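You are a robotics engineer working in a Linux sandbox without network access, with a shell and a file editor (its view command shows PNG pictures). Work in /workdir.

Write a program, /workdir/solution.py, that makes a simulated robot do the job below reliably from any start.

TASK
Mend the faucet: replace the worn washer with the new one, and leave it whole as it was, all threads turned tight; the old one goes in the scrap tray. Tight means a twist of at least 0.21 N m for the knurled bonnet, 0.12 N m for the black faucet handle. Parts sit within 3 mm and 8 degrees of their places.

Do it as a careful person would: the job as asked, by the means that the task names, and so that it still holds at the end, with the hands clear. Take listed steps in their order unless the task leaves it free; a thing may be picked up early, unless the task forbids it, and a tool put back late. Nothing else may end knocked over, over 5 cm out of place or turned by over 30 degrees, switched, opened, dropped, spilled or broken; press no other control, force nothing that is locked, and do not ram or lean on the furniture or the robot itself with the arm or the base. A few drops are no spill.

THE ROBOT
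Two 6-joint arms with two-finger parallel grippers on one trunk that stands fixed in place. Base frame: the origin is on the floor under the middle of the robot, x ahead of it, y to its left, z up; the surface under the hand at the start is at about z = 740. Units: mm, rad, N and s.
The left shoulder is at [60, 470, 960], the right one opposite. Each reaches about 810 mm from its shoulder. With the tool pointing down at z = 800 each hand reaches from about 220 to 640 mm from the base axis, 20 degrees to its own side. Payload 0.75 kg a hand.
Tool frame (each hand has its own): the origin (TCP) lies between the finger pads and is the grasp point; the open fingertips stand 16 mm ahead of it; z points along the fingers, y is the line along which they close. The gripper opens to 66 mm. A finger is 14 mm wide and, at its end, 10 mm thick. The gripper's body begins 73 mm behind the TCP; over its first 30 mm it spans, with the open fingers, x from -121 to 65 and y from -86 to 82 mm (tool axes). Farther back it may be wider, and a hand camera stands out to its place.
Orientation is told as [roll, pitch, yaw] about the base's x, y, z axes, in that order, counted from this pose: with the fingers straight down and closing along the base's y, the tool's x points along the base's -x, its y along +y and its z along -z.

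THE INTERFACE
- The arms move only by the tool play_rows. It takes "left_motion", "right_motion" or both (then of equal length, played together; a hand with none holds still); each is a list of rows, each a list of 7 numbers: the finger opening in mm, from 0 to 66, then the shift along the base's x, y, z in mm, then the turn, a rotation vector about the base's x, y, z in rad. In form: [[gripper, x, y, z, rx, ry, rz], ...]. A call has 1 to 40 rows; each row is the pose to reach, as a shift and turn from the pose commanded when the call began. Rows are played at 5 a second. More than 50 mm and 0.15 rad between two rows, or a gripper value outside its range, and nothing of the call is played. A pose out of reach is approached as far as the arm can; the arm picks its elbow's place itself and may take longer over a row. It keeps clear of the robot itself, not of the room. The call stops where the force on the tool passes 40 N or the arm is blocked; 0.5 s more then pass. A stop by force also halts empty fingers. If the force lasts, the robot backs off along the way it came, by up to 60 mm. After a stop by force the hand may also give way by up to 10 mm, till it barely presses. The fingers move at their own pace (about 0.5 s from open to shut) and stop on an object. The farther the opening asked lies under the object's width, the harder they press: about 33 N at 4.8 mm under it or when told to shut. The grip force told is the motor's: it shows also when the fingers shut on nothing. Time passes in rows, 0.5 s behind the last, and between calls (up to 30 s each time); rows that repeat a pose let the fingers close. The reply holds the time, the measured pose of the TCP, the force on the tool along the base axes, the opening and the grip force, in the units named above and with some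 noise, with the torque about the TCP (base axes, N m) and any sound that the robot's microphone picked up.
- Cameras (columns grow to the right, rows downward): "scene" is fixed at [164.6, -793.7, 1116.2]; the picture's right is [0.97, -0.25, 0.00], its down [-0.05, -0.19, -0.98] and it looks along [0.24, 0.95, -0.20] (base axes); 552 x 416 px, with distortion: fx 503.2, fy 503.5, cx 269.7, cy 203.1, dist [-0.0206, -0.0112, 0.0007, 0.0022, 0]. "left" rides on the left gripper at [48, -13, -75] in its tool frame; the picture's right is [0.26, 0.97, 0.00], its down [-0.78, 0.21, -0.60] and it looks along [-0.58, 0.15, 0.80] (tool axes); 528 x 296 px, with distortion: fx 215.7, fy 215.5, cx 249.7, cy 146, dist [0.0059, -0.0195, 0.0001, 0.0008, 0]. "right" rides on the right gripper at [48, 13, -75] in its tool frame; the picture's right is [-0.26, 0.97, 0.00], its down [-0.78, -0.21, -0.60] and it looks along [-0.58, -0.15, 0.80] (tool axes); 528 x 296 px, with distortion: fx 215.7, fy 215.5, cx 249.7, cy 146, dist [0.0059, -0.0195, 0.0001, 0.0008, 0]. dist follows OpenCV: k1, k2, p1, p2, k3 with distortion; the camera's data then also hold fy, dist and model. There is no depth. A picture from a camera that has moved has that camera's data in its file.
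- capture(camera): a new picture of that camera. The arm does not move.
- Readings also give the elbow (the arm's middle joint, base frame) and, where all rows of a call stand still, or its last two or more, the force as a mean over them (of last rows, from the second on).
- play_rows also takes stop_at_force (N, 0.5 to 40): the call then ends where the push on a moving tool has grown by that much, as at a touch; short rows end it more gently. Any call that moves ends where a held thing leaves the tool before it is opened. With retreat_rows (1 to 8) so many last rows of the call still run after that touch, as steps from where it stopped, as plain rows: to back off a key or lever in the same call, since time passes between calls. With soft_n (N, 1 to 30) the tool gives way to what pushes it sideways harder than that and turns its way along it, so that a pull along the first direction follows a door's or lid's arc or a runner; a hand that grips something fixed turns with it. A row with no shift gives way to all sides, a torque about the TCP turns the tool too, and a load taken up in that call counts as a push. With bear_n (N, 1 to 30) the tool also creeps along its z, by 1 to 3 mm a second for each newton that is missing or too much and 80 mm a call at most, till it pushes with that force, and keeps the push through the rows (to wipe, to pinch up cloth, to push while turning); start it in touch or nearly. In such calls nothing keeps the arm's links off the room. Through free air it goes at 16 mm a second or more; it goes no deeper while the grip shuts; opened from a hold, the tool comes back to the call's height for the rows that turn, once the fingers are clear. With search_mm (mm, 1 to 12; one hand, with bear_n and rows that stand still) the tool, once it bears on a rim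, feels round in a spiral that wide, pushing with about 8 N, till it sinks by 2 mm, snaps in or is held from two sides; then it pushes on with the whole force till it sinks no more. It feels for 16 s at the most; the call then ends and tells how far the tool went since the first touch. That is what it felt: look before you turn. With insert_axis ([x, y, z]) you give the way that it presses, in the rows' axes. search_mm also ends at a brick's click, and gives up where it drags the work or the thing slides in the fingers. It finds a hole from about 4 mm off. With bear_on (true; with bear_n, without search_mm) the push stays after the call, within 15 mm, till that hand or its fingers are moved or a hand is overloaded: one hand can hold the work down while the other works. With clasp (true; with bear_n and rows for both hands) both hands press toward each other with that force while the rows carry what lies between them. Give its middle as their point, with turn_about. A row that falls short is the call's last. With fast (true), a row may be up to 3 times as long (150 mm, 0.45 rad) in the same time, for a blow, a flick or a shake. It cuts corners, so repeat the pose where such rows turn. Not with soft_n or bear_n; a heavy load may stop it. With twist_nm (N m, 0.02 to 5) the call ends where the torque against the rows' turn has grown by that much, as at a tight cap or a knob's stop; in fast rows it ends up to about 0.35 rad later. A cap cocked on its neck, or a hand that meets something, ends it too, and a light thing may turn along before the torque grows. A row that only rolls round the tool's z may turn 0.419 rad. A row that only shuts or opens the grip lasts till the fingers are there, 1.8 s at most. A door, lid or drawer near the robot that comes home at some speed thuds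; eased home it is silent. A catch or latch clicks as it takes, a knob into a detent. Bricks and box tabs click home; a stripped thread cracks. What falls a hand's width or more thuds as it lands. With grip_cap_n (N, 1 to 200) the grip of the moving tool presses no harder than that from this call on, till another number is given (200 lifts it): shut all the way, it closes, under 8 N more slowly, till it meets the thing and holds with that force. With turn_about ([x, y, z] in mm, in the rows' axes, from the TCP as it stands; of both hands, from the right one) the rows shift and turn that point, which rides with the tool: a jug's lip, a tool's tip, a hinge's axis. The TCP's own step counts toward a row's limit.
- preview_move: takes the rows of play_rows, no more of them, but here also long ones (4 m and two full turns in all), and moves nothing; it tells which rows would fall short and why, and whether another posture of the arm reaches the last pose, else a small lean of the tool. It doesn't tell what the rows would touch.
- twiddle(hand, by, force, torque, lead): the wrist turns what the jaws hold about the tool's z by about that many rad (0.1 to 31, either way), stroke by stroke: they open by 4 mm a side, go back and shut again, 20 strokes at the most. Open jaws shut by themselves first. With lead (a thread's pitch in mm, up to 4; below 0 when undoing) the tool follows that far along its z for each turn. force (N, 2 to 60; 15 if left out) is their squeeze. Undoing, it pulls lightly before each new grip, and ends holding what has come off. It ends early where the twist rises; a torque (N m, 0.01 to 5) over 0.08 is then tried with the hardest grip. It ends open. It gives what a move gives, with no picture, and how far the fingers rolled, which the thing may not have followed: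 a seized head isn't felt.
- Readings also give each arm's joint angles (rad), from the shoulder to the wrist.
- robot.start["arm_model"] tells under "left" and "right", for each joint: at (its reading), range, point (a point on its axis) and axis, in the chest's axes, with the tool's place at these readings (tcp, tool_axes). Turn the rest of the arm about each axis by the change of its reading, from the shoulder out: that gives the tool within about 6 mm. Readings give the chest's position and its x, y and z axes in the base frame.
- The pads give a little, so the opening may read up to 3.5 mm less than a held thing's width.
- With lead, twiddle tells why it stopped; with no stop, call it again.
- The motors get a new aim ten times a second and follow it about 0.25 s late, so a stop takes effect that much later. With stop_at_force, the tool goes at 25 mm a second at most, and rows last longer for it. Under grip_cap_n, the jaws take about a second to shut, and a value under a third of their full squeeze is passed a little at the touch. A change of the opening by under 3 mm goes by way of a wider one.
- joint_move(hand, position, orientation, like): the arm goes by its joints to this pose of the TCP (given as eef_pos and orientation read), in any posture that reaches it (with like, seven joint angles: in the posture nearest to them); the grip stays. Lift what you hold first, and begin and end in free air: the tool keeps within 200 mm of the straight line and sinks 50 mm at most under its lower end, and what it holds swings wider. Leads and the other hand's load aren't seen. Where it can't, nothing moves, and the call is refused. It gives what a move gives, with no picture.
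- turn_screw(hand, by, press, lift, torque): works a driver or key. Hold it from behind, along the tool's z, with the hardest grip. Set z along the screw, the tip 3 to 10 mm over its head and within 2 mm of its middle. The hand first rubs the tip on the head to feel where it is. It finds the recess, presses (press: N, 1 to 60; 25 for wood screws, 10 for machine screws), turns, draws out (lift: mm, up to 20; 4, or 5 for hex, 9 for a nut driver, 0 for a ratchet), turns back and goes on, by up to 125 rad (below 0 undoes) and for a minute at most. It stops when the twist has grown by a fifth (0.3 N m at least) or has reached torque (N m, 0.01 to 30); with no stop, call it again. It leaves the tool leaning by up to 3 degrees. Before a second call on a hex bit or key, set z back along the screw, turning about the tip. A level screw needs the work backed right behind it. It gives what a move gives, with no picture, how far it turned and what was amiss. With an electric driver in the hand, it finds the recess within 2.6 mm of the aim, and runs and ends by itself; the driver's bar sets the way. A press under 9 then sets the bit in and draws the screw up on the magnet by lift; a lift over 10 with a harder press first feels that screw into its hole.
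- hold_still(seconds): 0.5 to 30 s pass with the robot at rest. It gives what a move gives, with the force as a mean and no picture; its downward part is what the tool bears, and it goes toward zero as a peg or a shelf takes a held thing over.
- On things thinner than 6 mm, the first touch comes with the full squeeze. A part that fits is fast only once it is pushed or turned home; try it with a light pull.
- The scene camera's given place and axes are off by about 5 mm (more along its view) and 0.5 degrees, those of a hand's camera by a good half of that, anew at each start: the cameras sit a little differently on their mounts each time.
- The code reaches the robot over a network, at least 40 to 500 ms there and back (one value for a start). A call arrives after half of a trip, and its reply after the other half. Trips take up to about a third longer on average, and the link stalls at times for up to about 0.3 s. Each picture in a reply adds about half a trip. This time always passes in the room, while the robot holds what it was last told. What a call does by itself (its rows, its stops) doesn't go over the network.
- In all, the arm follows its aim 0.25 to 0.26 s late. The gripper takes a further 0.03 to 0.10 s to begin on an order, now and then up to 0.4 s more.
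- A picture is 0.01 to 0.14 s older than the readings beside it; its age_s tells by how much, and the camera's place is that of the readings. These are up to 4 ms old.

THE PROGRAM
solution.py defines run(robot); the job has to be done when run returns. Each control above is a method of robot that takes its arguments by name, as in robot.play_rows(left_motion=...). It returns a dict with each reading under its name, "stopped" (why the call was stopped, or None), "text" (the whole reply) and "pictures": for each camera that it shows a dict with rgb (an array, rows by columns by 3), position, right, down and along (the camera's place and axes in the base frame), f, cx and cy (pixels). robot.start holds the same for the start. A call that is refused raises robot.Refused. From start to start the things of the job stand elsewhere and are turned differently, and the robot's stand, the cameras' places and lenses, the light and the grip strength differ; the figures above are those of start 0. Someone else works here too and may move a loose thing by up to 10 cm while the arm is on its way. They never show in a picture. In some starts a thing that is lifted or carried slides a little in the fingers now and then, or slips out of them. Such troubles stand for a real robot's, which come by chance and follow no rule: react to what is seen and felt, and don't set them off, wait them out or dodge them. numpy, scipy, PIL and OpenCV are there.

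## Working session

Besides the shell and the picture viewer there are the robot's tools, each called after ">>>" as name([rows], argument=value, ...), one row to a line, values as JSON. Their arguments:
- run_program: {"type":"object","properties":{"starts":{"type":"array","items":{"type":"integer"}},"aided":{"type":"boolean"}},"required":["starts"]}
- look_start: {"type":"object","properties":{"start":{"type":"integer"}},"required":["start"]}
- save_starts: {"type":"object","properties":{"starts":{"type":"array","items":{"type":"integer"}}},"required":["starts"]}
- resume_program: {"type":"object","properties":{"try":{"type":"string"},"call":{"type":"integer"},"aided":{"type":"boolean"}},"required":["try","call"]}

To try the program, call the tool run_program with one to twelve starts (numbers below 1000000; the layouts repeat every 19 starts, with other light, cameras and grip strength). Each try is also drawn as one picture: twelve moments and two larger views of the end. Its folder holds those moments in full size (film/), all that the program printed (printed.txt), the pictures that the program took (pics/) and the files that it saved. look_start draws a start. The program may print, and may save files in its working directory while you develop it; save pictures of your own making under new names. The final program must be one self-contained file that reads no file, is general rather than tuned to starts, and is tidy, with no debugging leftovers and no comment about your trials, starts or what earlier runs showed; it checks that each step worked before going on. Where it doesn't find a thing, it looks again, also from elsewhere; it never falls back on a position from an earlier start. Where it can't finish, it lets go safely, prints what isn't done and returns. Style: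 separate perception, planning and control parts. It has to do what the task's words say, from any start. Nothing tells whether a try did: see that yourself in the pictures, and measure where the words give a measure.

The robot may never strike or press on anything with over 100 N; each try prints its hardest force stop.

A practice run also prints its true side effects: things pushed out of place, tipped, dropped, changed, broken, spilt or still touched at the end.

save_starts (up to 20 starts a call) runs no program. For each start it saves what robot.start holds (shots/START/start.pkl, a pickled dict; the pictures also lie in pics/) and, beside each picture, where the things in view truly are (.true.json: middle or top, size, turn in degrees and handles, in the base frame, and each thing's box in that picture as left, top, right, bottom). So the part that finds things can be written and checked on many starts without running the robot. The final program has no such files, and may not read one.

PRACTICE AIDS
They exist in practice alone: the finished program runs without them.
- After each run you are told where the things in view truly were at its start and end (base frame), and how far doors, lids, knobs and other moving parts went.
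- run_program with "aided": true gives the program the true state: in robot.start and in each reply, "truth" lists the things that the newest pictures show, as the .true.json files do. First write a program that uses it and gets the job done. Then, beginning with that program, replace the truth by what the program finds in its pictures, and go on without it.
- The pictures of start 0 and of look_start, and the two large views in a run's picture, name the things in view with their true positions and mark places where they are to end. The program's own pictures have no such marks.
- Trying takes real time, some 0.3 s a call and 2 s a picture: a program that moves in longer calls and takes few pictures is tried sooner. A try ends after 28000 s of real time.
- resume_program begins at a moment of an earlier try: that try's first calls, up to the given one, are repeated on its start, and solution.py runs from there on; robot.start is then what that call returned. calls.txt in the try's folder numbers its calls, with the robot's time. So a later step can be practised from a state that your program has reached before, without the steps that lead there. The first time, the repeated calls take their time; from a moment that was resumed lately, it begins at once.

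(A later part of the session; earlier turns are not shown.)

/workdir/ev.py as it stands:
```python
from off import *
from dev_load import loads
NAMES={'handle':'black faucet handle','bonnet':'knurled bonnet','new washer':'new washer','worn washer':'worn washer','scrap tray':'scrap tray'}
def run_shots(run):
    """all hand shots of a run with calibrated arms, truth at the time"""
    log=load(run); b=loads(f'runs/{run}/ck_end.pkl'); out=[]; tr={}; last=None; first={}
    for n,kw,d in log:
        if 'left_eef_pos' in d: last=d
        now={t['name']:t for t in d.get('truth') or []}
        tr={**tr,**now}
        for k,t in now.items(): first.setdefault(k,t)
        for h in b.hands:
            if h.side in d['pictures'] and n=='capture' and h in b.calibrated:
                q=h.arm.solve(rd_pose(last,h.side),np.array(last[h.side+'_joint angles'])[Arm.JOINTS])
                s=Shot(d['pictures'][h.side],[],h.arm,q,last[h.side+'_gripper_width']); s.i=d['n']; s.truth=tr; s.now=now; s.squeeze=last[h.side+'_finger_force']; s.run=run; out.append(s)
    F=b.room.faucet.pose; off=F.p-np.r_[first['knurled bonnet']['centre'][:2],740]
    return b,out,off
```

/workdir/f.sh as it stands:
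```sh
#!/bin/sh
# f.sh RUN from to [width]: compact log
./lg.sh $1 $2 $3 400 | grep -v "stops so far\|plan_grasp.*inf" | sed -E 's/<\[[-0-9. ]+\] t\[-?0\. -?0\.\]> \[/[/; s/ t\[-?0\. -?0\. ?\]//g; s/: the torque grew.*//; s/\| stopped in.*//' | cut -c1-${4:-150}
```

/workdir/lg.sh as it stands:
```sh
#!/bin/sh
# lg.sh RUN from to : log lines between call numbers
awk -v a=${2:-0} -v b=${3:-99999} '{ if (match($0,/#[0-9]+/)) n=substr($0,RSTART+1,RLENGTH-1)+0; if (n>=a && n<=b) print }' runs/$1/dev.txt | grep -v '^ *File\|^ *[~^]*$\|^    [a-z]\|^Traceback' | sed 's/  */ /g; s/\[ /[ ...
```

>>> run_program(starts=[19,31,35,24,27,21,25,22,28,32,20,36], aided=true)

```text
start 19: the program ran to its end; ended at 1417 s after 652 calls; force stops 0; side effects: none; picture: runs/018_start19/film.png
truly, at the start (base frame, mm): new washer middle [317.0, 173.0, 756.0], turned -67.0 degrees; knurled bonnet middle [400.0, -10.0, 854.0], turned -90.0 degrees; black faucet handle middle [400.0, -10.0, 917.0], turned -90.0 degrees; scrap top [375.0, -119.0, 744.0], turned -60.0 degrees; washer block middle [317.0, 173.0, 749.0], turned -67.0 degrees; scrap tray middle [375.0, -119.0, 751.0], turned -60.0 degrees; blue relief valve middle [370.0, 380.0, 754.0], turned 90.0 degrees; valve rest middle [370.0, 380.0, 745.0], turned -90.0 degrees; yellow pressure knob middle [260.0, 395.0, 747.0], turned 90.0 degrees; grey gas regulator middle [485.0, 385.0, 772.0], turned -90.0 degrees
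truly, at the end (base frame, mm): new washer middle [400.0, -10.0, 856.0], turned 54.0 degrees; knurled bonnet middle [400.0, -10.0, 854.0], turned -96.0 degrees; black faucet handle middle [400.0, -10.0, 917.0], turned -88.0 degrees; worn washer middle [378.0, -119.0, 748.0], turned 180.0 degrees; scrap top [375.0, -119.0, 744.0], turned -60.0 degrees; teal tap handle middle [260.0, 480.0, 767.0], turned 90.0 degrees; yellow pressure knob middle [260.0, 395.0, 747.0], turned 90.0 degrees; blue relief valve middle [370.0, 380.0, 754.0], turned 90.0 degrees; valve rest middle [370.0, 380.0, 745.0], turned -90.0 degrees; grey gas regulator middle [485.0, 385.0, 772.0], turned -90.0 degrees; washer block middle [319.0, 172.0, 749.0], turned -67.0 degrees; mini keg middle [400.0, 650.0, 843.0], turned -90.0 degrees; scrap tray middle [375.0, -119.0, 751.0], turned -60.0 degrees
The faucet is mended.

start 31: the program ran to its end; ended at 554 s after 243 calls; force stops 0; side effects: bf handle is still touched; picture: runs/018_start31/film.png
truly, at the start (base frame, mm): new washer middle [475.0, 111.0, 756.0], turned -69.0 degrees; knurled bonnet middle [400.0, -10.0, 854.0], turned -90.0 degrees; black faucet handle middle [400.0, -10.0, 917.0], turned -90.0 degrees; scrap top [350.0, -2.0, 747.0], turned -175.0 degrees; scrap tray middle [350.0, -2.0, 754.0], turned -175.0 degrees; washer block middle [475.0, 111.0, 749.0], turned -69.0 degrees
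truly, at the end (base frame, mm): new washer middle [475.0, 111.0, 756.0], turned -69.0 degrees; knurled bonnet middle [400.0, -10.0, 854.0], turned -90.0 degrees; black faucet handle middle [360.0, -173.0, 887.0], turned -126.0 degrees; scrap top [350.0, -2.0, 747.0], turned -175.0 degrees; scrap tray middle [350.0, -2.0, 754.0], turned -175.0 degrees; teal tap handle middle [260.0, 480.0, 767.0], turned 90.0 degrees; washer block middle [475.0, 111.0, 749.0], turned -69.0 degrees; yellow pressure knob middle [260.0, 395.0, 747.0], turned 90.0 degrees; leaflet middle [665.0, 78.0, 873.0], turned -85.0 degrees; mini keg middle [400.0, 650.0, 843.0], turned -90.0 degrees
Trouble: the right hand does not reach [408.  -3. 934.]. | Trouble: the place for the handle is no longer free. | Trouble: there is no free place for the handle. | Trouble: there is no free place for the handle. | Trouble: there is no free place for the handle. | Trouble: there is no free place for the handle. | Trouble: there is no free place for the handle. | Trouble: there is no free place for the handle. | Trouble: there is no free place for the handle. | Trouble: there is no free place for

start 35: the program ran to its end; ended at 1459 s after 659 calls; force stops 0; side effects: none; picture: runs/018_start35/film.png
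truly, at the start (base frame, mm): new washer middle [356.0, 172.0, 756.0], turned -96.0 degrees; knurled bonnet middle [400.0, -10.0, 854.0], turned -90.0 degrees; black faucet handle middle [400.0, -10.0, 917.0], turned -90.0 degrees; scrap top [346.0, -37.0, 747.0], turned 17.0 degrees; scrap tray middle [345.0, -37.0, 754.0], turned 17.0 degrees; washer block middle [356.0, 172.0, 749.0], turned -96.0 degrees
truly, at the end (base frame, mm): new washer middle [401.0, -10.0, 856.0], turned 145.0 degrees; knurled bonnet middle [400.0, -10.0, 854.0], turned -99.0 degrees; black faucet handle middle [400.0, -10.0, 917.0], turned -86.0 degrees; worn washer middle [341.0, -37.0, 751.0], turned -66.0 degrees; scrap top [346.0, -37.0, 747.0], turned 17.0 degrees; teal tap handle middle [260.0, 480.0, 767.0], turned 90.0 degrees; yellow pressure knob middle [260.0, 395.0, 747.0], turned 90.0 degrees; blue relief valve middle [370.0, 380.0, 754.0], turned 90.0 degrees; valve rest middle [370.0, 380.0, 745.0], turned -90.0 degrees; keg lid middle [370.0, 470.0, 749.0], turned 90.0 degrees; washer block middle [358.0, 172.0, 749.0], turned -97.0 degrees; mini keg middle [400.0, 650.0, 843.0], turned -90.0 degrees
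The faucet is mended.

start 24: the program ran to its end; ended at 931 s after 395 calls; force stops 0; side effects: bf washer is still touched; picture: runs/018_start24/film.png
truly, at the start (base frame, mm): new washer middle [330.0, -78.0, 756.0], turned -109.0 degrees; knurled bonnet middle [400.0, -110.0, 854.0], turned -90.0 degrees; black faucet handle middle [400.0, -110.0, 917.0], turned -90.0 degrees; scrap top [433.0, -303.0, 744.0], turned -61.0 degrees; mini keg middle [400.0, 550.0, 843.0], turned -90.0 degrees; black beer tap middle [474.0, 370.0, 772.0], turned -90.0 degrees; keg lid middle [370.0, 370.0, 749.0], turned 90.0 degrees; leaflet middle [723.0, 550.0, 973.0], turned -90.0 degrees; scrap tray middle [433.0, -303.0, 751.0], turned -61.0 degrees; grey gas regulator middle [485.0, 285.0, 772.0], turned -90.0 degrees; blue relief valve middle [370.0, 280.0, 754.0], turned 90.0 degrees; valve rest middle [370.0, 280.0, 745.0], turned -90.0 degrees; leaflet riser middle [725.0, 550.0, 790.0], turned -90.0 degrees
truly, at the end (base frame, mm): new washer middle [359.0, -154.0, 912.0], turned -173.0 degrees; knurled bonnet middle [297.0, -299.0, 750.0], turned -84.0 degrees; black faucet handle middle [317.0, -197.0, 777.0], turned -26.0 degrees; worn washer middle [436.0, -300.0, 748.0], turned -95.0 degrees; scrap top [433.0, -303.0, 744.0], turned -61.0 degrees; washer block middle [332.0, -78.0, 749.0], turned -113.0 degrees; scrap tray middle [433.0, -303.0, 751.0], turned -61.0 degrees; teal tap handle middle [260.0, 380.0, 767.0], turned 90.0 degrees; leaflet middle [662.0, -110.0, 873.0], turned -105.0 degrees; yellow pressure knob middle [260.0, 295.0, 747.0], turned 90.0 degrees; keg lid middle [370.0, 370.0, 749.0], turned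 90.0 degrees; blue relief valve middle [370.0, 280.0, 754.0], turned 90.0 degrees; mini keg middle [400.0, 550.0, 843.0], turned -90.0 degrees; valve rest middle [370.0, 280.0, 745.0], turned -90.0 degrees; black beer tap middle [474.0, 370.0, 772.0], turned -90.0 degrees; grey gas regulator middle [485.0, 285.0, 772.0], turned -90.0 degrees
Trouble: the right hand does not reach [ 402. -111.  912.]. | Trouble: there is no free place for the new washer. | Trouble: there is no free place for the new washer. | Trouble: there is no free place for the new washer. | Trouble: there is no free place for the new washer. | Trouble: there is no free place for the new washer. | Trouble: there is no free place for the new washer. | Trouble: there is no free place for the new washer. | Trouble: there is no free place for the new washer. | Troubl

start 27: the program ran to its end; ended at 1309 s after 599 calls; force stops 0; side effects: none; picture: runs/018_start27/film.png
truly, at the start (base frame, mm): new washer middle [407.0, -54.0, 756.0], turned 122.0 degrees; knurled bonnet middle [500.0, -110.0, 854.0], turned -90.0 degrees; black faucet handle middle [500.0, -110.0, 917.0], turned -90.0 degrees; scrap top [417.0, -244.0, 744.0], turned -60.0 degrees; scrap tray middle [417.0, -244.0, 751.0], turned -60.0 degrees; washer block middle [399.0, -40.0, 749.0], turned -105.0 degrees; yellow pressure knob middle [360.0, 295.0, 747.0], turned 90.0 degrees
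truly, at the end (base frame, mm): new washer middle [500.0, -109.0, 856.0], turned 163.0 degrees; knurled bonnet middle [500.0, -110.0, 854.0], turned -100.0 degrees; black faucet handle middle [500.0, -110.0, 917.0], turned -72.0 degrees; worn washer middle [419.0, -243.0, 748.0], turned -100.0 degrees; scrap top [417.0, -244.0, 744.0], turned -60.0 degrees; teal tap handle middle [360.0, 380.0, 767.0], turned 90.0 degrees; yellow pressure knob middle [360.0, 295.0, 747.0], turned 90.0 degrees; scrap tray middle [417.0, -244.0, 751.0], turned -60.0 degrees; keg lid middle [470.0, 370.0, 749.0], turned 90.0 degrees; blue relief valve middle [470.0, 280.0, 754.0], turned 90.0 degrees; valve rest middle [470.0, 280.0, 745.0], turned -90.0 degrees; mini keg middle [500.0, 550.0, 843.0], turned -90.0 degrees
Trouble: the place for the bonnet is no longer free. | The faucet is mended.

start 21: the program ran to its end; ended at 1222 s after 576 calls; force stops 0; side effects: none; picture: runs/018_start21/film.png
truly, at the start (base frame, mm): new washer middle [392.0, 129.0, 756.0], turned -70.0 degrees; knurled bonnet middle [400.0, -60.0, 854.0], turned -90.0 degrees; black faucet handle middle [400.0, -60.0, 917.0], turned -90.0 degrees; scrap top [421.0, -227.0, 744.0], turned -86.0 degrees; washer block middle [392.0, 129.0, 749.0], turned -70.0 degrees; scrap tray middle [421.0, -227.0, 751.0], turned -86.0 degrees; blue relief valve middle [370.0, 330.0, 754.0], turned 90.0 degrees; yellow pressure knob middle [260.0, 345.0, 747.0], turned 90.0 degrees; valve rest middle [370.0, 330.0, 745.0], turned -90.0 degrees
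truly, at the end (base frame, mm): new washer middle [400.0, -59.0, 856.0], turned -81.0 degrees; knurled bonnet middle [400.0, -60.0, 854.0], turned -102.0 degrees; black faucet handle middle [400.0, -60.0, 917.0], turned -88.0 degrees; worn washer middle [425.0, -228.0, 748.0], turned 26.0 degrees; scrap top [421.0, -227.0, 744.0], turned -86.0 degrees; teal tap handle middle [260.0, 430.0, 767.0], turned 90.0 degrees; yellow pressure knob middle [260.0, 345.0, 747.0], turned 90.0 degrees; blue relief valve middle [370.0, 330.0, 754.0], turned 90.0 degrees; keg lid middle [370.0, 420.0, 749.0], turned 90.0 degrees; valve rest middle [370.0, 330.0, 745.0], turned -90.0 degrees; mini keg middle [400.0, 600.0, 843.0], turned -90.0 degrees; black beer tap middle [474.0, 420.0, 772.0], turned -90.0 degrees; grey gas regulator middle [485.0, 335.0, 772.0], turned -90.0 degrees; scrap tray middle [421.0, -227.0, 751.0], turned -86.0 degrees; washer block middle [392.0, 130.0, 749.0], turned -70.0 degrees
The faucet is mended.

start 25: the program ran to its end; ended at 1294 s after 616 calls; force stops 0; side effects: none; picture: runs/018_start25/film.png
truly, at the start (base frame, mm): new washer middle [455.0, 77.0, 756.0], turned -70.0 degrees; knurled bonnet middle [500.0, -110.0, 854.0], turned -90.0 degrees; black faucet handle middle [500.0, -110.0, 917.0], turned -90.0 degrees; scrap top [394.0, -103.0, 744.0], turned 90.0 degrees; washer block middle [455.0, 77.0, 749.0], turned -70.0 degrees; scrap tray middle [394.0, -103.0, 751.0], turned 90.0 degrees; yellow pressure knob middle [360.0, 295.0, 747.0], turned 90.0 degrees
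truly, at the end (base frame, mm): new washer middle [500.0, -110.0, 856.0], turned -79.0 degrees; knurled bonnet middle [500.0, -110.0, 854.0], turned -84.0 degrees; black faucet handle middle [500.0, -110.0, 917.0], turned -69.0 degrees; worn washer middle [392.0, -104.0, 748.0], turned -81.0 degrees; scrap top [394.0, -103.0, 744.0], turned 90.0 degrees; teal tap handle middle [360.0, 380.0, 767.0], turned 90.0 degrees; yellow pressure knob middle [360.0, 295.0, 747.0], turned 90.0 degrees; keg lid middle [470.0, 370.0, 749.0], turned 90.0 degrees; blue relief valve middle [470.0, 280.0, 754.0], turned 90.0 degrees; valve rest middle [470.0, 280.0, 745.0], turned -90.0 degrees; mini keg middle [500.0, 550.0, 843.0], turned -90.0 degrees
The faucet is mended.

start 22: the program ran to its end; ended at 1184 s after 561 calls; force stops 0; side effects: none; picture: runs/018_start22/film.png
truly, at the start (base frame, mm): new washer middle [528.0, 21.0, 756.0], turned -98.0 degrees; knurled bonnet middle [500.0, -160.0, 854.0], turned -90.0 degrees; black faucet handle middle [500.0, -160.0, 917.0], turned -90.0 degrees; scrap top [498.0, -288.0, 744.0], turned -119.0 degrees; yellow pressure knob middle [360.0, 245.0, 747.0], turned 90.0 degrees; scrap tray middle [498.0, -288.0, 751.0], turned -119.0 degrees; blue relief valve middle [470.0, 230.0, 754.0], turned 90.0 degrees; washer block middle [528.0, 21.0, 749.0], turned -98.0 degrees; teal tap handle middle [360.0, 330.0, 767.0], turned 90.0 degrees; valve rest middle [470.0, 230.0, 745.0], turned -90.0 degrees
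truly, at the end (base frame, mm): new washer middle [500.0, -160.0, 856.0], turned -109.0 degrees; knurled bonnet middle [500.0, -160.0, 854.0], turned -76.0 degrees; black faucet handle middle [500.0, -160.0, 917.0], turned -67.0 degrees; worn washer middle [495.0, -289.0, 748.0], turned -148.0 degrees; scrap top [498.0, -288.0, 744.0], turned -119.0 degrees; teal tap handle middle [360.0, 330.0, 767.0], turned 90.0 degrees; yellow pressure knob middle [360.0, 245.0, 747.0], turned 90.0 degrees; mini keg middle [500.0, 500.0, 843.0], turned -90.0 degrees; keg lid middle [470.0, 320.0, 749.0], turned 90.0 degrees; blue relief valve middle [470.0, 230.0, 754.0], turned 90.0 degrees; scrap tray middle [498.0, -288.0, 751.0], turned -119.0 degrees; valve rest middle [470.0, 230.0, 745.0], turned -90.0 degrees
The faucet is mended.

start 28: the program ran to its end; ended at 1297 s after 605 calls; force stops 0; side effects: none; picture: runs/018_start28/film.png
truly, at the start (base frame, mm): new washer middle [503.0, 69.0, 756.0], turned -77.0 degrees; knurled bonnet middle [450.0, -60.0, 854.0], turned -90.0 degrees; black faucet handle middle [450.0, -60.0, 917.0], turned -90.0 degrees; scrap top [511.0, -236.0, 744.0], turned -63.0 degrees; washer block middle [503.0, 69.0, 749.0], turned -77.0 degrees
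truly, at the end (base frame, mm): new washer middle [450.0, -59.0, 856.0], turned -156.0 degrees; knurled bonnet middle [450.0, -60.0, 854.0], turned -104.0 degrees; black faucet handle middle [450.0, -60.0, 917.0], turned -124.0 degrees; worn washer middle [509.0, -232.0, 748.0], turned 24.0 degrees; scrap top [511.0, -236.0, 744.0], turned -63.0 degrees; blue relief valve middle [420.0, 330.0, 754.0], turned 90.0 degrees; valve rest middle [420.0, 330.0, 745.0], turned -90.0 degrees; mini keg middle [450.0, 600.0, 843.0], turned -90.0 degrees; grey gas regulator middle [535.0, 335.0, 772.0], turned -90.0 degrees; black beer tap middle [524.0, 420.0, 772.0], turned -90.0 degrees; scrap tray middle [511.0, -236.0, 751.0], turned -63.0 degrees
The faucet is mended.

start 32: the program ran to its end; ended at 1451 s after 603 calls; force stops 0; side effects: none; picture: runs/018_start32/film.png
truly, at the start (base frame, mm): new washer middle [440.0, 132.0, 756.0], turned -84.0 degrees; knurled bonnet middle [450.0, -60.0, 854.0], turned -90.0 degrees; black faucet handle middle [450.0, -60.0, 917.0], turned -90.0 degrees; scrap top [349.0, -7.0, 744.0], turned -157.0 degrees; scrap tray middle [349.0, -7.0, 751.0], turned -157.0 degrees; washer block middle [440.0, 132.0, 749.0], turned -84.0 degrees; yellow pressure knob middle [310.0, 345.0, 747.0], turned 90.0 degrees; blue relief valve middle [420.0, 330.0, 754.0], turned 90.0 degrees
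truly, at the end (base frame, mm): new washer middle [450.0, -60.0, 856.0], turned -62.0 degrees; knurled bonnet middle [450.0, -60.0, 854.0], turned -87.0 degrees; black faucet handle middle [450.0, -60.0, 917.0], turned -74.0 degrees; worn washer middle [350.0, -9.0, 748.0], turned -38.0 degrees; scrap top [349.0, -7.0, 744.0], turned -157.0 degrees; teal tap handle middle [310.0, 430.0, 767.0], turned 90.0 degrees; yellow pressure knob middle [310.0, 345.0, 747.0], turned 90.0 degrees; blue relief valve middle [420.0, 330.0, 754.0], turned 90.0 degrees; keg lid middle [420.0, 420.0, 749.0], turned 90.0 degrees; valve rest middle [420.0, 330.0, 745.0], turned -90.0 degrees; mini keg middle [450.0, 600.0, 843.0], turned -90.0 degrees; grey gas regulator middle [535.0, 335.0, 772.0], turned -90.0 degrees; black beer tap middle [524.0, 420.0, 772.0], turned -90.0 degrees
Trouble: the new washer is no longer where it was. | The faucet is mended.

start 20: the program ran to its end; ended at 3272 s after 1410 calls; force stops 2, the hardest at 40 N; side effects: bf bonnet is still touched; picture: runs/018_start20/film.png
truly, at the start (base frame, mm): new washer middle [358.0, 221.0, 756.0], turned -102.0 degrees; knurled bonnet middle [400.0, 40.0, 854.0], turned -90.0 degrees; black faucet handle middle [400.0, 40.0, 917.0], turned -90.0 degrees; scrap top [335.0, 91.0, 744.0], turned -91.0 degrees; washer block middle [358.0, 221.0, 749.0], turned -102.0 degrees; scrap tray middle [335.0, 91.0, 751.0], turned -91.0 degrees; blue relief valve middle [370.0, 430.0, 754.0], turned 90.0 degrees; valve rest middle [370.0, 430.0, 745.0], turned -90.0 degrees; yellow pressure knob middle [260.0, 445.0, 747.0], turned 90.0 degrees
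truly, at the end (base frame, mm): new washer middle [399.0, 40.0, 856.0], turned -157.0 degrees; knurled bonnet middle [355.0, 289.0, 804.0], turned -151.0 degrees; black faucet handle middle [268.0, 260.0, 777.0], turned -18.0 degrees; worn washer middle [333.0, 89.0, 748.0], turned -114.0 degrees; scrap top [335.0, 91.0, 744.0], turned -91.0 degrees; washer block middle [359.0, 220.0, 749.0], turned -102.0 degrees; valve rest middle [370.0, 430.0, 745.0], turned -90.0 degrees; yellow pressure knob middle [260.0, 445.0, 747.0], turned 90.0 degrees; scrap tray middle [335.0, 91.0, 751.0], turned -91.0 degrees; keg lid middle [370.0, 520.0, 749.0], turned 90.0 degrees; teal tap handle middle [260.0, 530.0, 767.0], turned 90.0 degrees; mini keg middle [400.0, 700.0, 843.0], turned -90.0 degrees; leaflet middle [684.0, 7.0, 873.0], turned -101.0 degrees
Trouble: the bonnet has slipped out of the fingers. | Trouble: the bonnet does not go onto the stem. | Trouble: the left hand has been stopped on its way. | Trouble: the left hand has been stopped on its way. | Trouble: the place for the bonnet is no longer free. | Trouble: there is no free place for the bonnet. | Trouble: there is no free place for the bonnet. | Trouble: there is no free place for the bonnet. | Trouble: there is no free place for the bonnet. | Trouble: there is no free place fo

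start 36: the program ran to its end; ended at 1213 s after 536 calls; force stops 0; side effects: none; picture: runs/018_start36/film.png
truly, at the start (base frame, mm): new washer middle [353.0, 33.0, 756.0], turned -51.0 degrees; knurled bonnet middle [400.0, -60.0, 854.0], turned -90.0 degrees; black faucet handle middle [400.0, -60.0, 917.0], turned -90.0 degrees; scrap top [407.0, -130.0, 748.0], turned -168.0 degrees; washer block middle [353.0, 33.0, 749.0], turned -51.0 degrees; scrap tray middle [407.0, -130.0, 755.0], turned -168.0 degrees; blue relief valve middle [370.0, 330.0, 754.0], turned 90.0 degrees
truly, at the end (base frame, mm): new washer middle [400.0, -60.0, 856.0], turned -106.0 degrees; knurled bonnet middle [400.0, -60.0, 854.0], turned 159.0 degrees; black faucet handle middle [400.0, -60.0, 917.0], turned -67.0 degrees; worn washer middle [407.0, -131.0, 752.0], turned 123.0 degrees; scrap top [407.0, -130.0, 748.0], turned -168.0 degrees; teal tap handle middle [260.0, 430.0, 767.0], turned 90.0 degrees; yellow pressure knob middle [260.0, 345.0, 747.0], turned 90.0 degrees; blue relief valve middle [370.0, 330.0, 754.0], turned 90.0 degrees; keg lid middle [370.0, 420.0, 749.0], turned 90.0 degrees; valve rest middle [370.0, 330.0, 745.0], turned -90.0 degrees; mini keg middle [400.0, 600.0, 843.0], turned -90.0 degrees; grey gas regulator middle [485.0, 335.0, 772.0], turned -90.0 degrees; scrap tray middle [407.0, -130.0, 755.0], turned -168.0 degrees
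The faucet is mended.
```

```bash
cd /workdir; for s in 19 35 27 21 25 22 28 32 36; do echo == $s; grep -n "roll \|tighten" runs/018_start$s/dev.txt | grep -v "roll 5.50" | sed 's/stopped in.*//; s/^[0-9]*: *//' | cut -c1-110; done
```

```text
== 19
#533 tighten(bonnet)
#541 roll -5.50 went -5.49 dz -1.4 twist -0.03 
#552 roll -5.50 went -5.49 dz -1.5 twist -0.02 
#559 roll -5.50 went -5.49 dz -1.6 twist -0.03 
#566 roll -5.50 went -2.44 dz -0.4 twist 0.14 
#572 roll -1.15 went -0.45 dz -0.5 twist 0.12 
#574  tighten -> True 
#607 tighten(handle)
#613 roll -5.50 went -5.49 dz -1.9 twist -0.07 
#624 roll -5.50 went -5.50 dz -1.7 twist -0.06 
#631 roll -5.50 went -5.50 dz -1.5 twist -0.03 
#638 roll -5.50 went -2.46 dz -0.7 twist 0.23 
#645 roll -1.15 went -0.27 dz -0.1 twist 0.14 
#647  tighten -> True 
== 35
#506 tighten(bonnet)
#513 roll -5.50 went -5.49 dz -1.6 twist -0.07 
#524 roll -5.50 went -5.49 dz -1.9 twist -0.05 
#540 roll -5.50 went -5.49 dz -1.6 twist -0.05 
#552 roll -5.50 went -2.66 dz -0.8 twist 0.12 
#562 roll -1.15 went -0.45 dz -0.6 twist 0.02 
#564  tighten -> True 
#605 tighten(handle)
#611 roll -5.50 went -5.49 dz -1.4 twist -0.04 
#620 roll -5.50 went -5.49 dz -1.8 twist -0.02 
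#633 roll -5.50 went -5.49 dz -1.7 twist -0.07 
#645 roll -5.50 went -2.39 dz -0.4 twist 0.15 
#652 roll -1.15 went -0.27 dz -0.0 twist 0.01 
#654  tighten -> True 
== 27
#465 tighten(bonnet)
#474 roll -5.50 went -5.50 dz -1.7 twist -0.03 
#482 roll -5.50 went -5.49 dz -1.6 twist -0.05 
#491 roll -5.50 went -5.49 dz -1.5 twist -0.08 
#499 roll -5.50 went -2.60 dz -1.0 twist 0.08 
#506 roll -1.15 went -0.30 dz -0.0 twist 0.03 
#508  tighten -> True 
#546 tighten(handle)
#555 roll -5.50 went -5.50 dz -0.5 twist -0.06 
#565 roll -5.50 went -5.49 dz -1.6 twist -0.03 
#574 roll -5.50 went -5.49 dz -1.2 twist -0.01 
#581 roll -5.50 went -2.18 dz -0.6 twist 0.17 
#592 roll -1.15 went -0.27 dz -0.0 twist 0.04 
#594  tighten -> True 
== 21
#466 tighten(bonnet)
#472 roll -5.50 went -5.50 dz -1.0 twist -0.03 
#479 roll -5.50 went -5.49 dz -1.5 twist -0.02 
#486 roll -5.50 went -5.49 dz -1.8 twist -0.06 
#493 roll -5.50 went -2.63 dz -0.4 twist 0.11 
#501 roll -1.15 went -0.53 dz -0.7 twist 0.12 
#503  tighten -> True 
#536 tighten(handle)
#541 roll -5.50 went -5.49 dz -1.7 twist -0.04 
#547 roll -5.50 went -5.49 dz -1.7 twist -0.07 
#554 roll -5.50 went -5.50 dz -1.9 twist -0.07 
#562 roll -5.50 went -2.36 dz -0.4 twist 0.14 
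#568 roll -1.15 went -0.31 dz 0.0 twist -0.02 
#570  tighten -> True 
== 25
#481 tighten(bonnet)
#485 roll -5.50 went -5.49 dz -1.6 twist -0.02 
#500 roll -5.50 went -5.49 dz -2.1 twist -0.05 
#507 roll -5.50 went -5.49 dz -1.6 twist -0.12 
#515 roll -5.50 went -2.44 dz -0.5 twist 0.15 
#527 roll -1.15 went -0.50 dz -1.0 twist 0.02 
#529  tighten -> True 
#567 tighten(handle)
#575 roll -5.50 went -5.49 dz -1.2 twist -0.06 
#586 roll -5.50 went -5.49 dz -1.5 twist -0.07 
#594 roll -5.50 went -5.49 dz -1.0 twist -0.06 
#603 roll -5.50 went -2.12 dz -0.7 twist 0.18 
#609 roll -1.15 went -0.33 dz -0.1 twist 0.02 
#611  tighten -> True 
== 22
#443 tighten(bonnet)
#451 roll -5.50 went -5.49 dz -1.4 twist -0.04 
#459 roll -5.50 went -5.49 dz -1.5 twist -0.02 
#467 roll -5.50 went -5.49 dz -1.7 twist -0.03 
#475 roll -5.50 went -2.36 dz -0.6 twist 0.17 
#483 roll -1.15 went -0.26 dz -0.1 twist 0.11 
#485  tighten -> True 
#516 tighten(handle)
#522 roll -5.50 went -5.49 dz -1.6 twist 0.01 
#530 roll -5.50 went -5.49 dz -1.8 twist -0.03 
#539 roll -5.50 went -5.49 dz -2.0 twist -0.07 
#547 roll -5.50 went -2.18 dz -0.7 twist 0.20 
#554 roll -1.15 went -0.23 dz -0.1 twist 0.13 
#556  tighten -> True 
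== 28
#479 tighten(bonnet)
#487 roll -5.50 went -5.49 dz -1.7 twist -0.02 
#496 roll -5.50 went -5.49 dz -1.7 twist -0.02 
#504 roll -5.50 went -5.49 dz -1.7 twist -0.05 
#510 roll -5.50 went -2.68 dz -0.5 twist 0.20 
#517 roll -1.15 went -0.40 dz -0.5 twist 0.00 
#519  tighten -> True 
#557 tighten(handle)
#563 roll -5.50 went -5.49 dz -1.0 twist -0.04 
#571 roll -5.50 went -5.49 dz -1.2 twist -0.07 
#580 roll -5.50 went -5.49 dz -1.1 twist -0.03 
#589 roll -5.50 went -3.21 dz -1.4 twist 0.17 
#598 roll -1.15 went -0.27 dz -0.0 twist 0.23 
#600  tighten -> True 
== 32
#489 tighten(bonnet)
#495 roll -5.50 went -5.49 dz -1.2 twist -0.02 
#502 roll -5.50 went -5.49 dz -1.4 twist -0.04 
#510 roll -5.50 went -5.50 dz -1.9 twist -0.02 
#517 roll -5.50 went -2.33 dz -0.3 twist 0.08 
#527 roll -1.15 went -0.73 dz -1.4 twist 0.09 
#529  tighten -> True 
#557 tighten(handle)
#563 roll -5.50 went -5.49 dz -1.6 twist -0.04 
#574 roll -5.50 went -5.49 dz -1.8 twist -0.05 
#583 roll -5.50 went -5.49 dz -2.0 twist -0.08 
#589 roll -5.50 went -2.08 dz -0.5 twist 0.15 
#596 roll -1.15 went -0.32 dz 0.0 twist 0.10 
#598  tighten -> True 
== 36
#419 tighten(bonnet)
#427 roll -5.50 went -5.49 dz -1.4 twist -0.04 
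#436 roll -5.50 went -5.49 dz -1.4 twist -0.03 
#446 roll -5.50 went -5.49 dz -1.6 twist -0.08 
#454 roll -5.50 went -2.41 dz -0.6 twist 0.16 
#462 roll -1.15 went -0.65 dz -1.8 twist 0.04 
#464  tighten -> True 
#497 tighten(handle)
#502 roll -5.50 went -5.49 dz -1.6 twist -0.07 
#509 roll -5.50 went -5.49 dz -1.6 twist 0.00 
#515 roll -5.50 went -5.49 dz -1.3 twist -0.03 
#522 roll -5.50 went -2.40 dz -0.8 twist 0.19 
#529 roll -1.15 went -0.28 dz -0.2 twist 0.04 
#531  tighten -> True 
```

```bash
cd /workdir; ./f.sh 018_start31 1 400 170 | head -70
```

```text
#4 calibrate(right)
#22 calibrate -> None [402.85 -1.63 741.48] [0.08 0.03 -0.48 2.85 -2.27 -3.92] [-1.48 -0.5 -0.5 ] sup 0.67
#23 calibrate(left)
 #39 reconcile([401.68 -5.35 742.39]) -> None [404.84 -3.09 741.48]
#39 calibrate -> None [404.84 -3.09 741.48] [-0.75 -0.08 0.04 -0.49 0.8 -0.2 ] [1.08 1.91 1.71] sup 0.72
CK find_faucet 39
#41 spot(scrap tray [346.38 -133.79 741.48] 200) -> None score 0.46
#43 spot(scrap tray [343.3 126.19 741.48] 200) -> None score 0.69
#45 spot(scrap tray [264.85 -4.75 741.48] 200) -> body<[358.8 2.5 741.8]> score 0.98
#47 spot(scrap tray [358.79 2.49 741.83] 130) -> body<[352.8 2.5 743.9]> score 0.91
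CK find_scrap tray 47
#49 spot(new washer [346.38 -133.79 741.48] 200) -> None score 0.20
#51 spot(new washer [343.3 126.19 741.48] 200) -> body<[479.5 119.1 757.4]> score 0.93
#53 spot(new washer [479.51 119.07 757.44] 130) -> body<[477.6 119. 757.5]> score 0.90
CK find_new washer 53
#54 free_place(handle right)
 #56 is_bare([341.26 -123.85 741.48] 35 0.70) -> True 
#56 free_place -> [341.26 -123.85 741.48] 
#56 take_off(handle)
 #63 grip_on_stem(handle 140.00 -2.75) -> True at<[405.9 -3.2 916.7] t[-0. 0.2]> w26.2 f33 F[-10.3, -14.9, -0.1]
 #64 roll 5.50 went 5.48 dz 0.4 twist 0.05 
 #67 comes_free() -> False at<[404.7 -2. 915.6] t[-0.9 -0.4]> w26.2 f33 F[-0.7, -2.0, 4.3]
 #75 settle [4.6 6.3 4.6 3.4 2.4 2.1 0.9] stretch -5
 #76 grip_on_stem(handle 141.41 -2.75) -> True at<[405.8 -3.5 913. ] t[-0.1 -0.3]> w26.3 f33 F[-7.2, -10.1, -5.0]
 #77 roll 5.50 went 5.49 dz 1.1 twist 0.05 
 #79 comes_free() -> False at<[404.4 -2.4 914.2] t[-0.4 -0.2]> w26.3 f33 F[-6.5, -9.0, 0.6]
 #86 grip_on_stem(handle 142.82 -2.75) -> True at<[405.9 -2.8 919.3] t[0. 0.3]> w26.5 f33 F[11.0, 13.2, 0.5]
 #87 roll 5.50 went 5.49 dz 0.7 twist 0.07 
 #89 comes_free() -> False at<[406.5 0. 921. ] t[-0.1 0.4]> w26.5 f33 F[2.2, 3.3, 0.1]
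 #96 grip_on_stem(handle 144.23 -2.75) -> True at<[406. -3.4 923.8] t[-0. 0.3]> w26.1 f33 F[1.8, 0.2, -1.0]
 #97 roll 5.50 went 5.49 dz 1.7 twist 0.02 
 #97 !! comes_free the right hand does not reach [408. -3. 934.]
 #97 !! take_off the right hand does not reach [408. -3. 934.]
Trouble: the right hand does not reach [408. -3. 934.].
#97 back_off()
 #98 leave_stem()
#100 free_place(handle right)
 #102 is_bare([401.49 -143.14 741.48] 35 0.70) -> True 
#102 free_place -> [401.49 -143.14 741.48] 
#102 take_off(handle)
 #113 settle [1.1 1.2 1.7 1.6 1.6 1.4 1.2] stretch -5
 #114 grip_on_stem(handle 140.00 -2.75) -> True at<[405.3 -3.6 914.8] t[-0.6 0.4]> w26.3 f33 F[-1.8, -2.1, -0.4]
 #115 roll 5.50 went 5.49 dz 4.0 twist -0.00 
 #117 comes_free() -> True at<[405.3 -1.8 926.7] t[-0.4 0.2]> w25.8 f33 F[2.2, 3.9, -2.8]
 #117 leave_stem()
 #119 spot_held(handle <[-0.1 0. -33. ] t[-0.2 0. ]>) -> held<[-6.7 0.2 -33.5] t[-10.8 0.8]> sup 0.61
#120 set_down(right [401.49 -143.14 741.48])
 #123 spot_held(handle <[-6.7 0.2 -33.5] t[-10.8 0.8]>) -> held<[-4.2 0.3 -22.2] t[4. 1.4]> sup 0.61
 #123 is_bare([401.49 -143.14 741.48] 30 0) -> False 
 #123 !! set_down the place for the handle is no longer free
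Trouble: the place for the handle is no longer free.
#123 back_off()
#123 lay_aside(right)
 #123 free_place(handle right)
 #125 is_bare([301.26 -124.32 741.48] 35 0.30) -> False 
 #127 is_bare([361.73 -163.61 741.48] 35 0.30) -> False 
 #129 is_bare([261.03 -104.8 741.48] 35 0.30) -> False 
 #131 is_bare([401.97 -183.13 741.48] 35 0.30) -> False 
 #133 is_bare([341.26 -123.85 741.48] 35 0.30) -> False 
 #135 is_bare([401.49 -143.14 741.48] 35 0.30) -> False 
 #135 !! free_place there is no free place for the handle
 #135 !! lay_aside there is no free place for the handle
Trouble: there is no free place for the handle.
#135 back_off()
#135 lay_aside(right)
 #135 free_place(handle right)
 #137 is_bare([301.26 -124.32 741.48] 35 0.30) -> False 
 #139 is_bare([361.73 -163.61 741.48] 35 0.30) -> False 
 #141 is_bare([261.03 -104.8 741.48] 35 0.30) -> False 
 #143 is_bare([401.97 -183.13 741.48] 35 0.30) -> False 
```

```bash
cd /workdir; ./f.sh 018_start24 300 400 170 | head -50
```

```text
 #300 sink(right <[395.2 -115.7 868.5] t[-0.2 -0.2]> 5) -> 2.20 at<[396.1 -115.7 870.9] t[-0. 0.4]> w18.6 f33 F[1.8, 2.2, 2.0]
#301 leave_stem()
#304 take_off(worn washer)
 #311 grip_on_stem(worn washer 112.00 0) -> True at<[396.6 -116.2 871.4] t[-0.5 -0.1]> w18.4 f33 F[2.5, 3.0, 1.3]
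 #313 comes_free() -> True at<[396.4 -116.3 885.7] t[-0.4 -0.1]> w18.4 f33 F[2.0, 0.4, -2.9]
 #313 leave_stem()
 #315 spot_held(worn washer <[-0.1 0. 13. ] t[0.3 0. ]>) -> held<[-1.4 -0.3 13. ] t[0.3 0.1]> sup 0.88
#316 DRILL [1.3 0.06]
#316 put_on()
 #316 plan_insertion(worn washer held<[-1.4 -0.3 13. ] t[0.3 0.1]>) -> 0.81 
 #318 spot_held(worn washer <[-1.4 -0.3 13. ] t[0.3 0.1]>) -> held<[-1.3 -0.3 12.8] t[0.2 0.1]> sup 0.88
 #321 spot_held(worn washer <[-1.3 -0.3 12.8] t[0.2 0.1]>) -> held<[-1.6 -0.5 13.3] t[0.4 0.4]> sup 0.88
 #338 sink(right <[396.8 -116.3 868.5] t[-0.5 -0. ]> 5) -> 2.47 at<[397. -115.6 871. ] t[-0.3 0.3]> w18.4 f33 F[4.9, 4.4, 0.3]
#339 leave_stem()
CK drill 342
#342 find(scrap tray)
 #344 spot(scrap tray [429.48 -308.03 739.75] 130) -> body<[426.8 -306.2 741. ]> score 0.94
#344 take_off(worn washer)
 #351 grip_on_stem(worn washer 112.00 0) -> True at<[396.7 -115.1 871.4] t[-0.4 -0.1]> w18.7 f33 F[1.8, 1.3, -0.9]
 #353 comes_free() -> True at<[397. -115.4 885.1] t[-0.4 -0. ]> w18.7 f33 F[2.6, 3.4, -1.5]
 #353 leave_stem()
 #355 spot_held(worn washer <[-0.1 0. 13. ] t[0.3 0. ]>) -> held<[-1.3 -0.3 13. ] t[0.2 0.1]> sup 0.29
#356 drop_in_tray()
 #356 plan_drop(held<[-1.3 -0.3 13. ] t[0.2 0.1]>) -> <[425.7 -306.9 768.1]> 
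 #358 spot_held(worn washer <[-1.3 -0.3 13. ] t[0.2 0.1]>) -> held<[-1.5 -0.4 13.4] t[0.4 0.1]> sup 0.29
 #358 is_over_tray([427.01 -306.15 746.69]) -> True 
 #362 sink(right <[425.7 -306.9 768.1]>) -> 0.33 at<[427.1 -306.1 768.4] t[-0.2 0.1]> w18.7 f33 F[-4.8, -2.1, -0.5]
#364 is_scrapped()
 #366 spot(scrap tray [426.82 -306.19 741.04] 130) -> body<[430.1 -308.6 740.3]> score 0.97
#366 is_scrapped -> True 
CK scrap_worn washer 366
#366 lay_aside(right)
#366 fetch(new washer)
 #366 find(new washer)
 #368 spot(new washer [328.35 -82.62 757.76] 130) -> body<[327.6 -83.5 758.1]> score 0.86
 #368 pick(right new washer)
 #369 grasp lean 0.30
 #371 spot(new washer [327.57 -83.5 758.12] 45) -> body<[327.8 -84. 758.7]> score 0.88
 #376 sink(right <[325.7 -81. 759.2] t[9.5 -14. ]>) -> 11.59 at<[328.1 -79.3 771.1] t[10. -13.7]> w42.9 f0 F[1.9, 4.8, 0.8]
 #379 spot_held(new washer <[-0.3 0. 13. ] t[16.9 0. ]>) -> held<[1. -0.5 12.2] t[17. -0.2]> sup 0.61
#379 put_on()
 #379 plan_insertion(new washer held<[1. -0.5 12.2] t[17. -0.2]>) -> 0.81 
 #381 spot_held(new washer <[1. -0.5 12.2] t[17. -0.2]>) -> held<[0.8 -0.1 12.1] t[17.3 -0.3]> sup 0.61
 #385 spot_held(new washer <[0.8 -0.1 12.1] t[17.3 -0.3]>) -> held<[1.8 0.6 10.1] t[29.1 -0.3]> sup 0.61
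 #392 settle [8. 0.8 1.5 1.3 1.3 1.7 1.4 0.7] stretch -7
 #392 !! sink the right hand does not reach [402. -111. 912.]
 #392 !! put_on the right hand does not reach [402. -111. 912.]
Trouble: the right hand does not reach [402. -111. 912.].
#392 back_off()
 #392 leave_stem()
```

```bash
cd /workdir; cat pv.py; python pv.py 018_start31 2 2 0,0,528,296 119 123 125 127
```

```text
import sys; from off import *
# pv.py RUN cols scale x0,y0,x1,y1 n n n ...
log=load(sys.argv[1]); cols=int(sys.argv[2]); sc=float(sys.argv[3]); c=eval(sys.argv[4]); ims=[]
for n in map(int,sys.argv[5:]):
    for name,kw,d in log:
        if d['n']==n and d['pictures']:
            p=list(d['pictures'].values())[0]; im=(255*(p['rgb']/255.)**.75).astype(np.uint8)[c[1]:c[3],c[0]:c[2]]
            im=cv2.resize(im,None,fx=sc,fy=sc,interpolation=cv2.INTER_CUBIC); cv2.putText(im,str(n),(3,14),0,.5,(255,255,0)); ims.append(im)
sheet(ims,cols)
```

View /workdir/v/m.png

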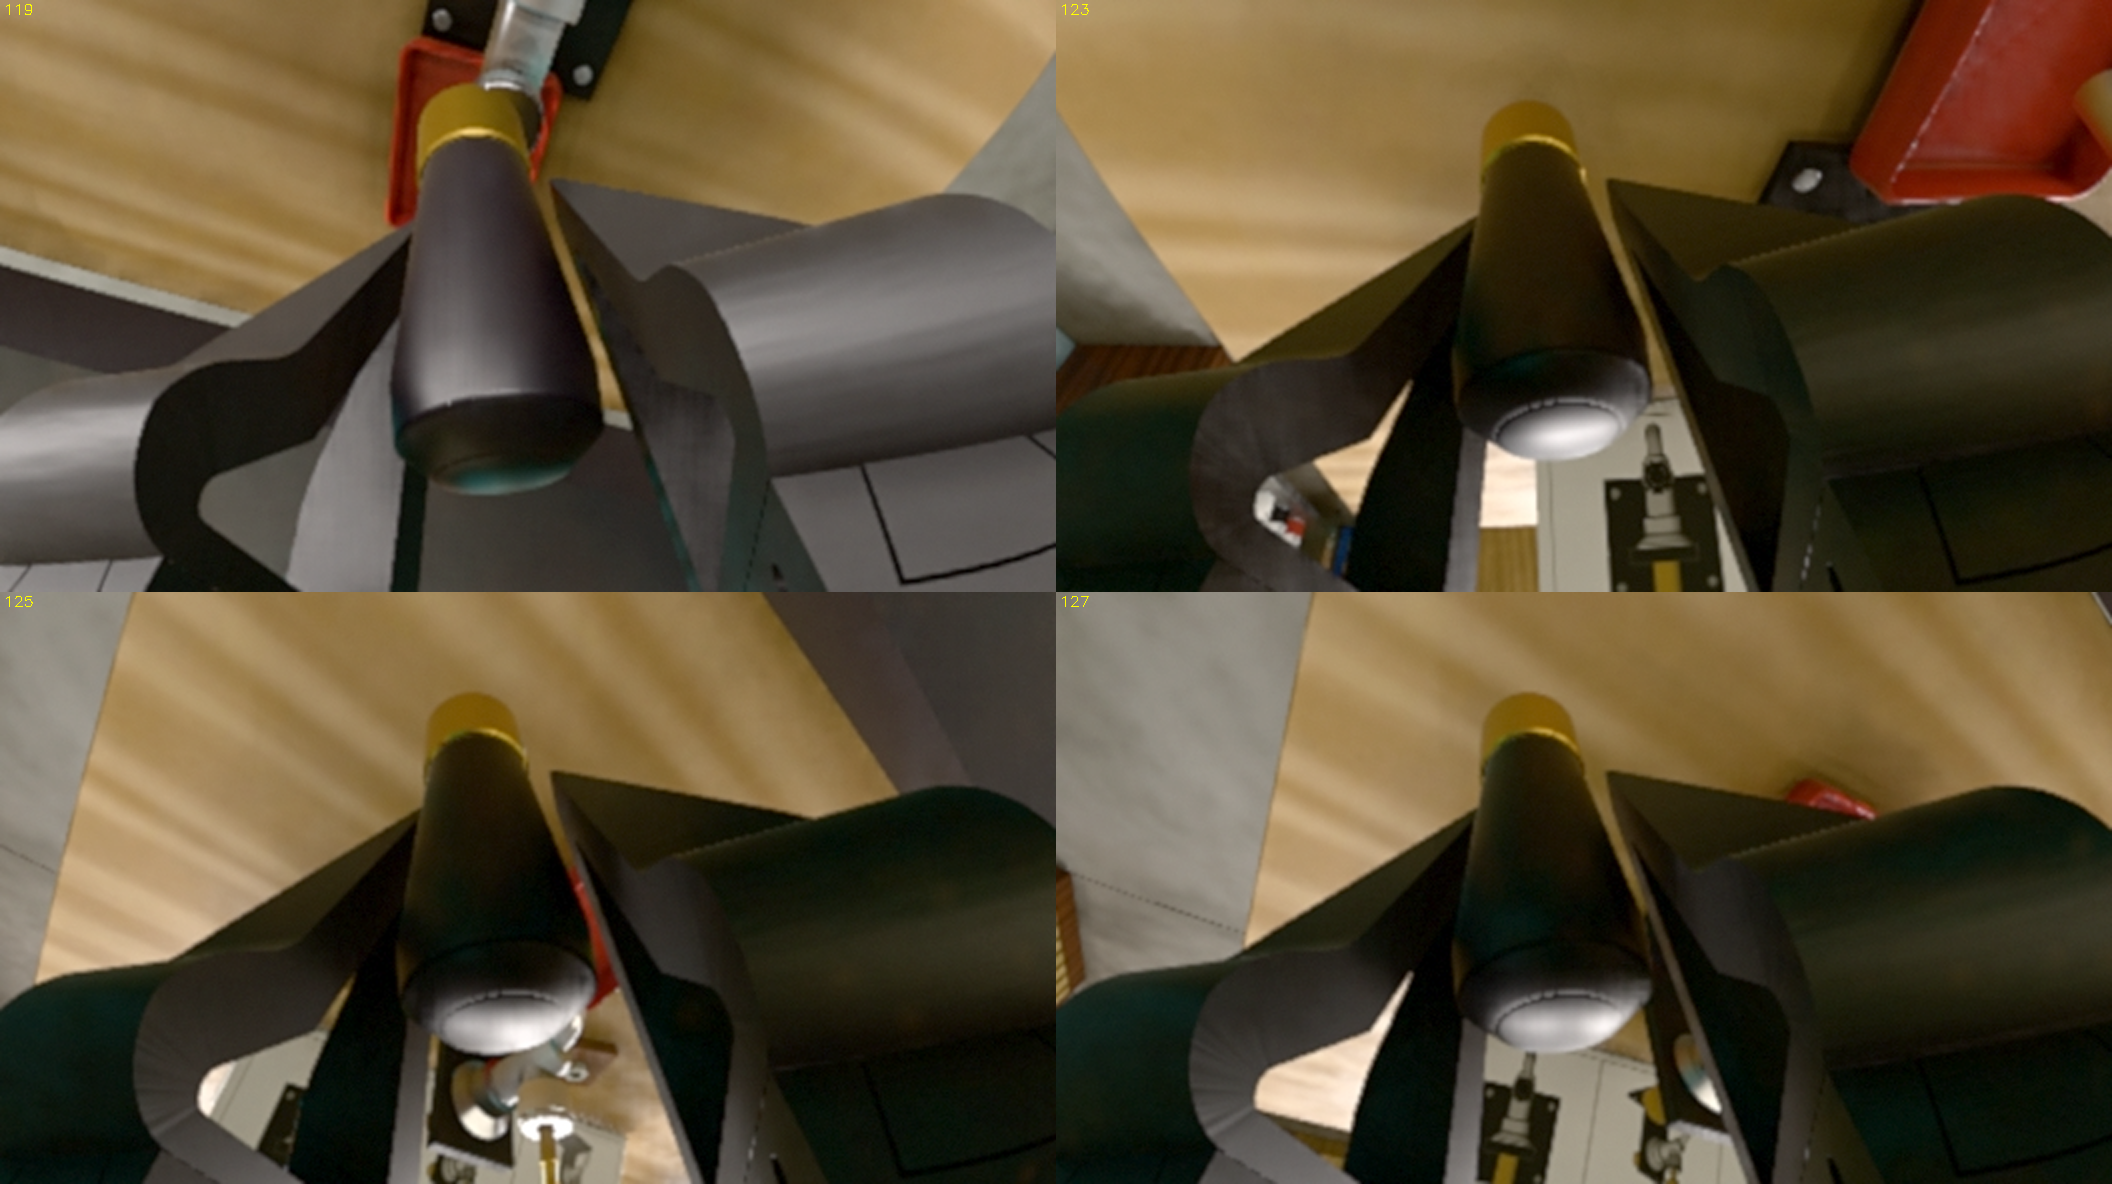

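```bash
cd /workdir; cat ds.py; cat off.py; ls runs/018_start31/*.pkl -la
```

```text
from ev import *
def truth_body(k,t,off):
    c=np.array(t['centre'])+off
    if k is TRAY: return Body(k.solids,upright(c-11*Z,np.radians(t['yaw'])))
    return Body(k.solids,upright(c+(31*Z if k is HANDLE else 0)))
KINDS=(TRAY,HANDLE,BONNET,NEW_WASHER,WORN_WASHER)
def cases(runs,first=0):
    """(shot, faucet body, {kind: body}) with truth bodies"""
    for run in runs:
        b,S,off=run_shots(run); F=b.room.faucet
        for s in S:
            if s.i<first: continue
            P=s.arm.true_pose(s.angles)
            B={k:truth_body(k,s.truth[NAMES[k.name]],off) for k in KINDS if NAMES[k.name] in s.truth}
            for k,body in B.items():
                if k is not TRAY and s.squeeze>20 and length(body.pose.p-P.p)<45: B[k]=Body(k.solids,P.inverse()@body.pose,held=True)
            s.main=s.arm is b.main.arm
            yield s,F,B
def on_table(k,B): return k in B and not B[k].held and B[k].pose.p[2]<(770 if k is not HANDLE else 815)
R16=['016_start%d'%k for k in (0,1,3,4,6,9,10,12,13,15,16)]; R14=['014_start%d'%k for k in (0,2,5,7,11,14)]
def crop(s,p,r=32,sc=2):
    u=np.clip(s.pixels(s.camera.into(p)),0,s.size).round().astype(int); im=np.pad((255*s.rgb**.8).astype(np.uint8),((r,r),(r,r),(0,0)))
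    c=cv2.resize(im[u[1]:u[1]+2*r,u[0]:u[0]+2*r],None,fx=sc,fy=sc,interpolation=cv2.INTER_CUBIC); cv2.putText(c,'%s/%d'%(s.run[2]+s.run[9:],s.i),(1,10),0,.35,(255,255,0)); return c
import pickle, json, numpy as np, cv2, time, os
from PIL import Image
import lib
from lib import *
np.set_printoptions(linewidth=200,suppress=True,precision=2)
def rd_pose(d,h):
    r,p,y=d[h+'_orientation']; return Pose(d[h+'_eef_pos'],turn(y*Z)@turn(p*Y)@turn(r*X)@TOOL_DOWN)
def mk_arm(s,h): return Arm(s['arm_model'][h],Pose(s['chest position'],np.array(s['chest axes']).T),picture_pose(s['pictures'][h]))
def load(run): return pickle.load(open(f'runs/{run}/log.pkl','rb'))
def shots_of(log,h,arm,bodies=()):
    out=[];last=None
    for i,(n,kw,d) in enumerate(log):
        if 'left_eef_pos' in d: last=d
        if h in d['pictures']:
            q=arm.solve(rd_pose(last,h),np.array(last[h+'_joint angles'])[Arm.JOINTS])
            s=Shot(d['pictures'][h],bodies,arm,q,last[h+'_gripper_width']); s.i=i; s.truth={t['name']:t for t in d.get('truth') or []}; s.opening=last[h+'_gripper_width']; s.pic=d['pictures'][h]; out.append(s)
    return out
def draw(shot,bodies=None,sc=2,crop=None,label=None,gamma=.7):
    im=cv2.resize((255*shot.rgb**gamma).astype(np.uint8),None,fx=sc,fy=sc,interpolation=cv2.INTER_CUBIC)
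    for b in (shot.bodies if bodies is None else bodies):
        if not any(s.look is not None for s in b.solids): continue
        P,n,l=shot.outline(b); u=shot.pixels(shot.relation(b).out(P))
        for p in u[shot.inside(u)]: cv2.circle(im,tuple(int(x) for x in ((p+.5)*sc-.5).round()),1,(0,255,0),-1)
    if crop: im=np.ascontiguousarray(im[crop[1]*sc:crop[3]*sc,crop[0]*sc:crop[2]*sc])
    cv2.putText(im,str(label if label is not None else getattr(shot,'i','')),(3,14),0,.5,(255,255,0))
    return im
def sheet(ims,cols=3,out='v/m.png'):
    h=max(i.shape[0] for i in ims); w=max(i.shape[1] for i in ims); W=np.zeros((h*((len(ims)+cols-1)//cols),w*cols,3),np.uint8)
    for k,i in enumerate(ims): W[h*(k//cols):h*(k//cols)+i.shape[0],w*(k%cols):w*(k%cols)+i.shape[1]]=i
    Image.fromarray(W).save(out)
-rw-r--r-- 1 agent agent   123909 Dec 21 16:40 runs/018_start31/ck_end.pkl
-rw-r--r-- 1 agent agent    74707 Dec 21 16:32 runs/018_start31/ck_find_faucet.pkl
-rw-r--r-- 1 agent agent   124785 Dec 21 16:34 runs/018_start31/ck_find_new_washer.pkl
-rw-r--r-- 1 agent agent   122962 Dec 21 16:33 runs/018_start31/ck_find_scrap_tray.pkl
-rw-r--r-- 1 agent agent   123909 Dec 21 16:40 runs/018_start31/ck_finish.pkl
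-rw-r--r-- 1 agent agent   123909 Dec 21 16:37 runs/018_start31/ck_remove_handle.pkl
-rw-r--r-- 1 agent agent 43421647 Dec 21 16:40 runs/018_start31/log.pkl
```

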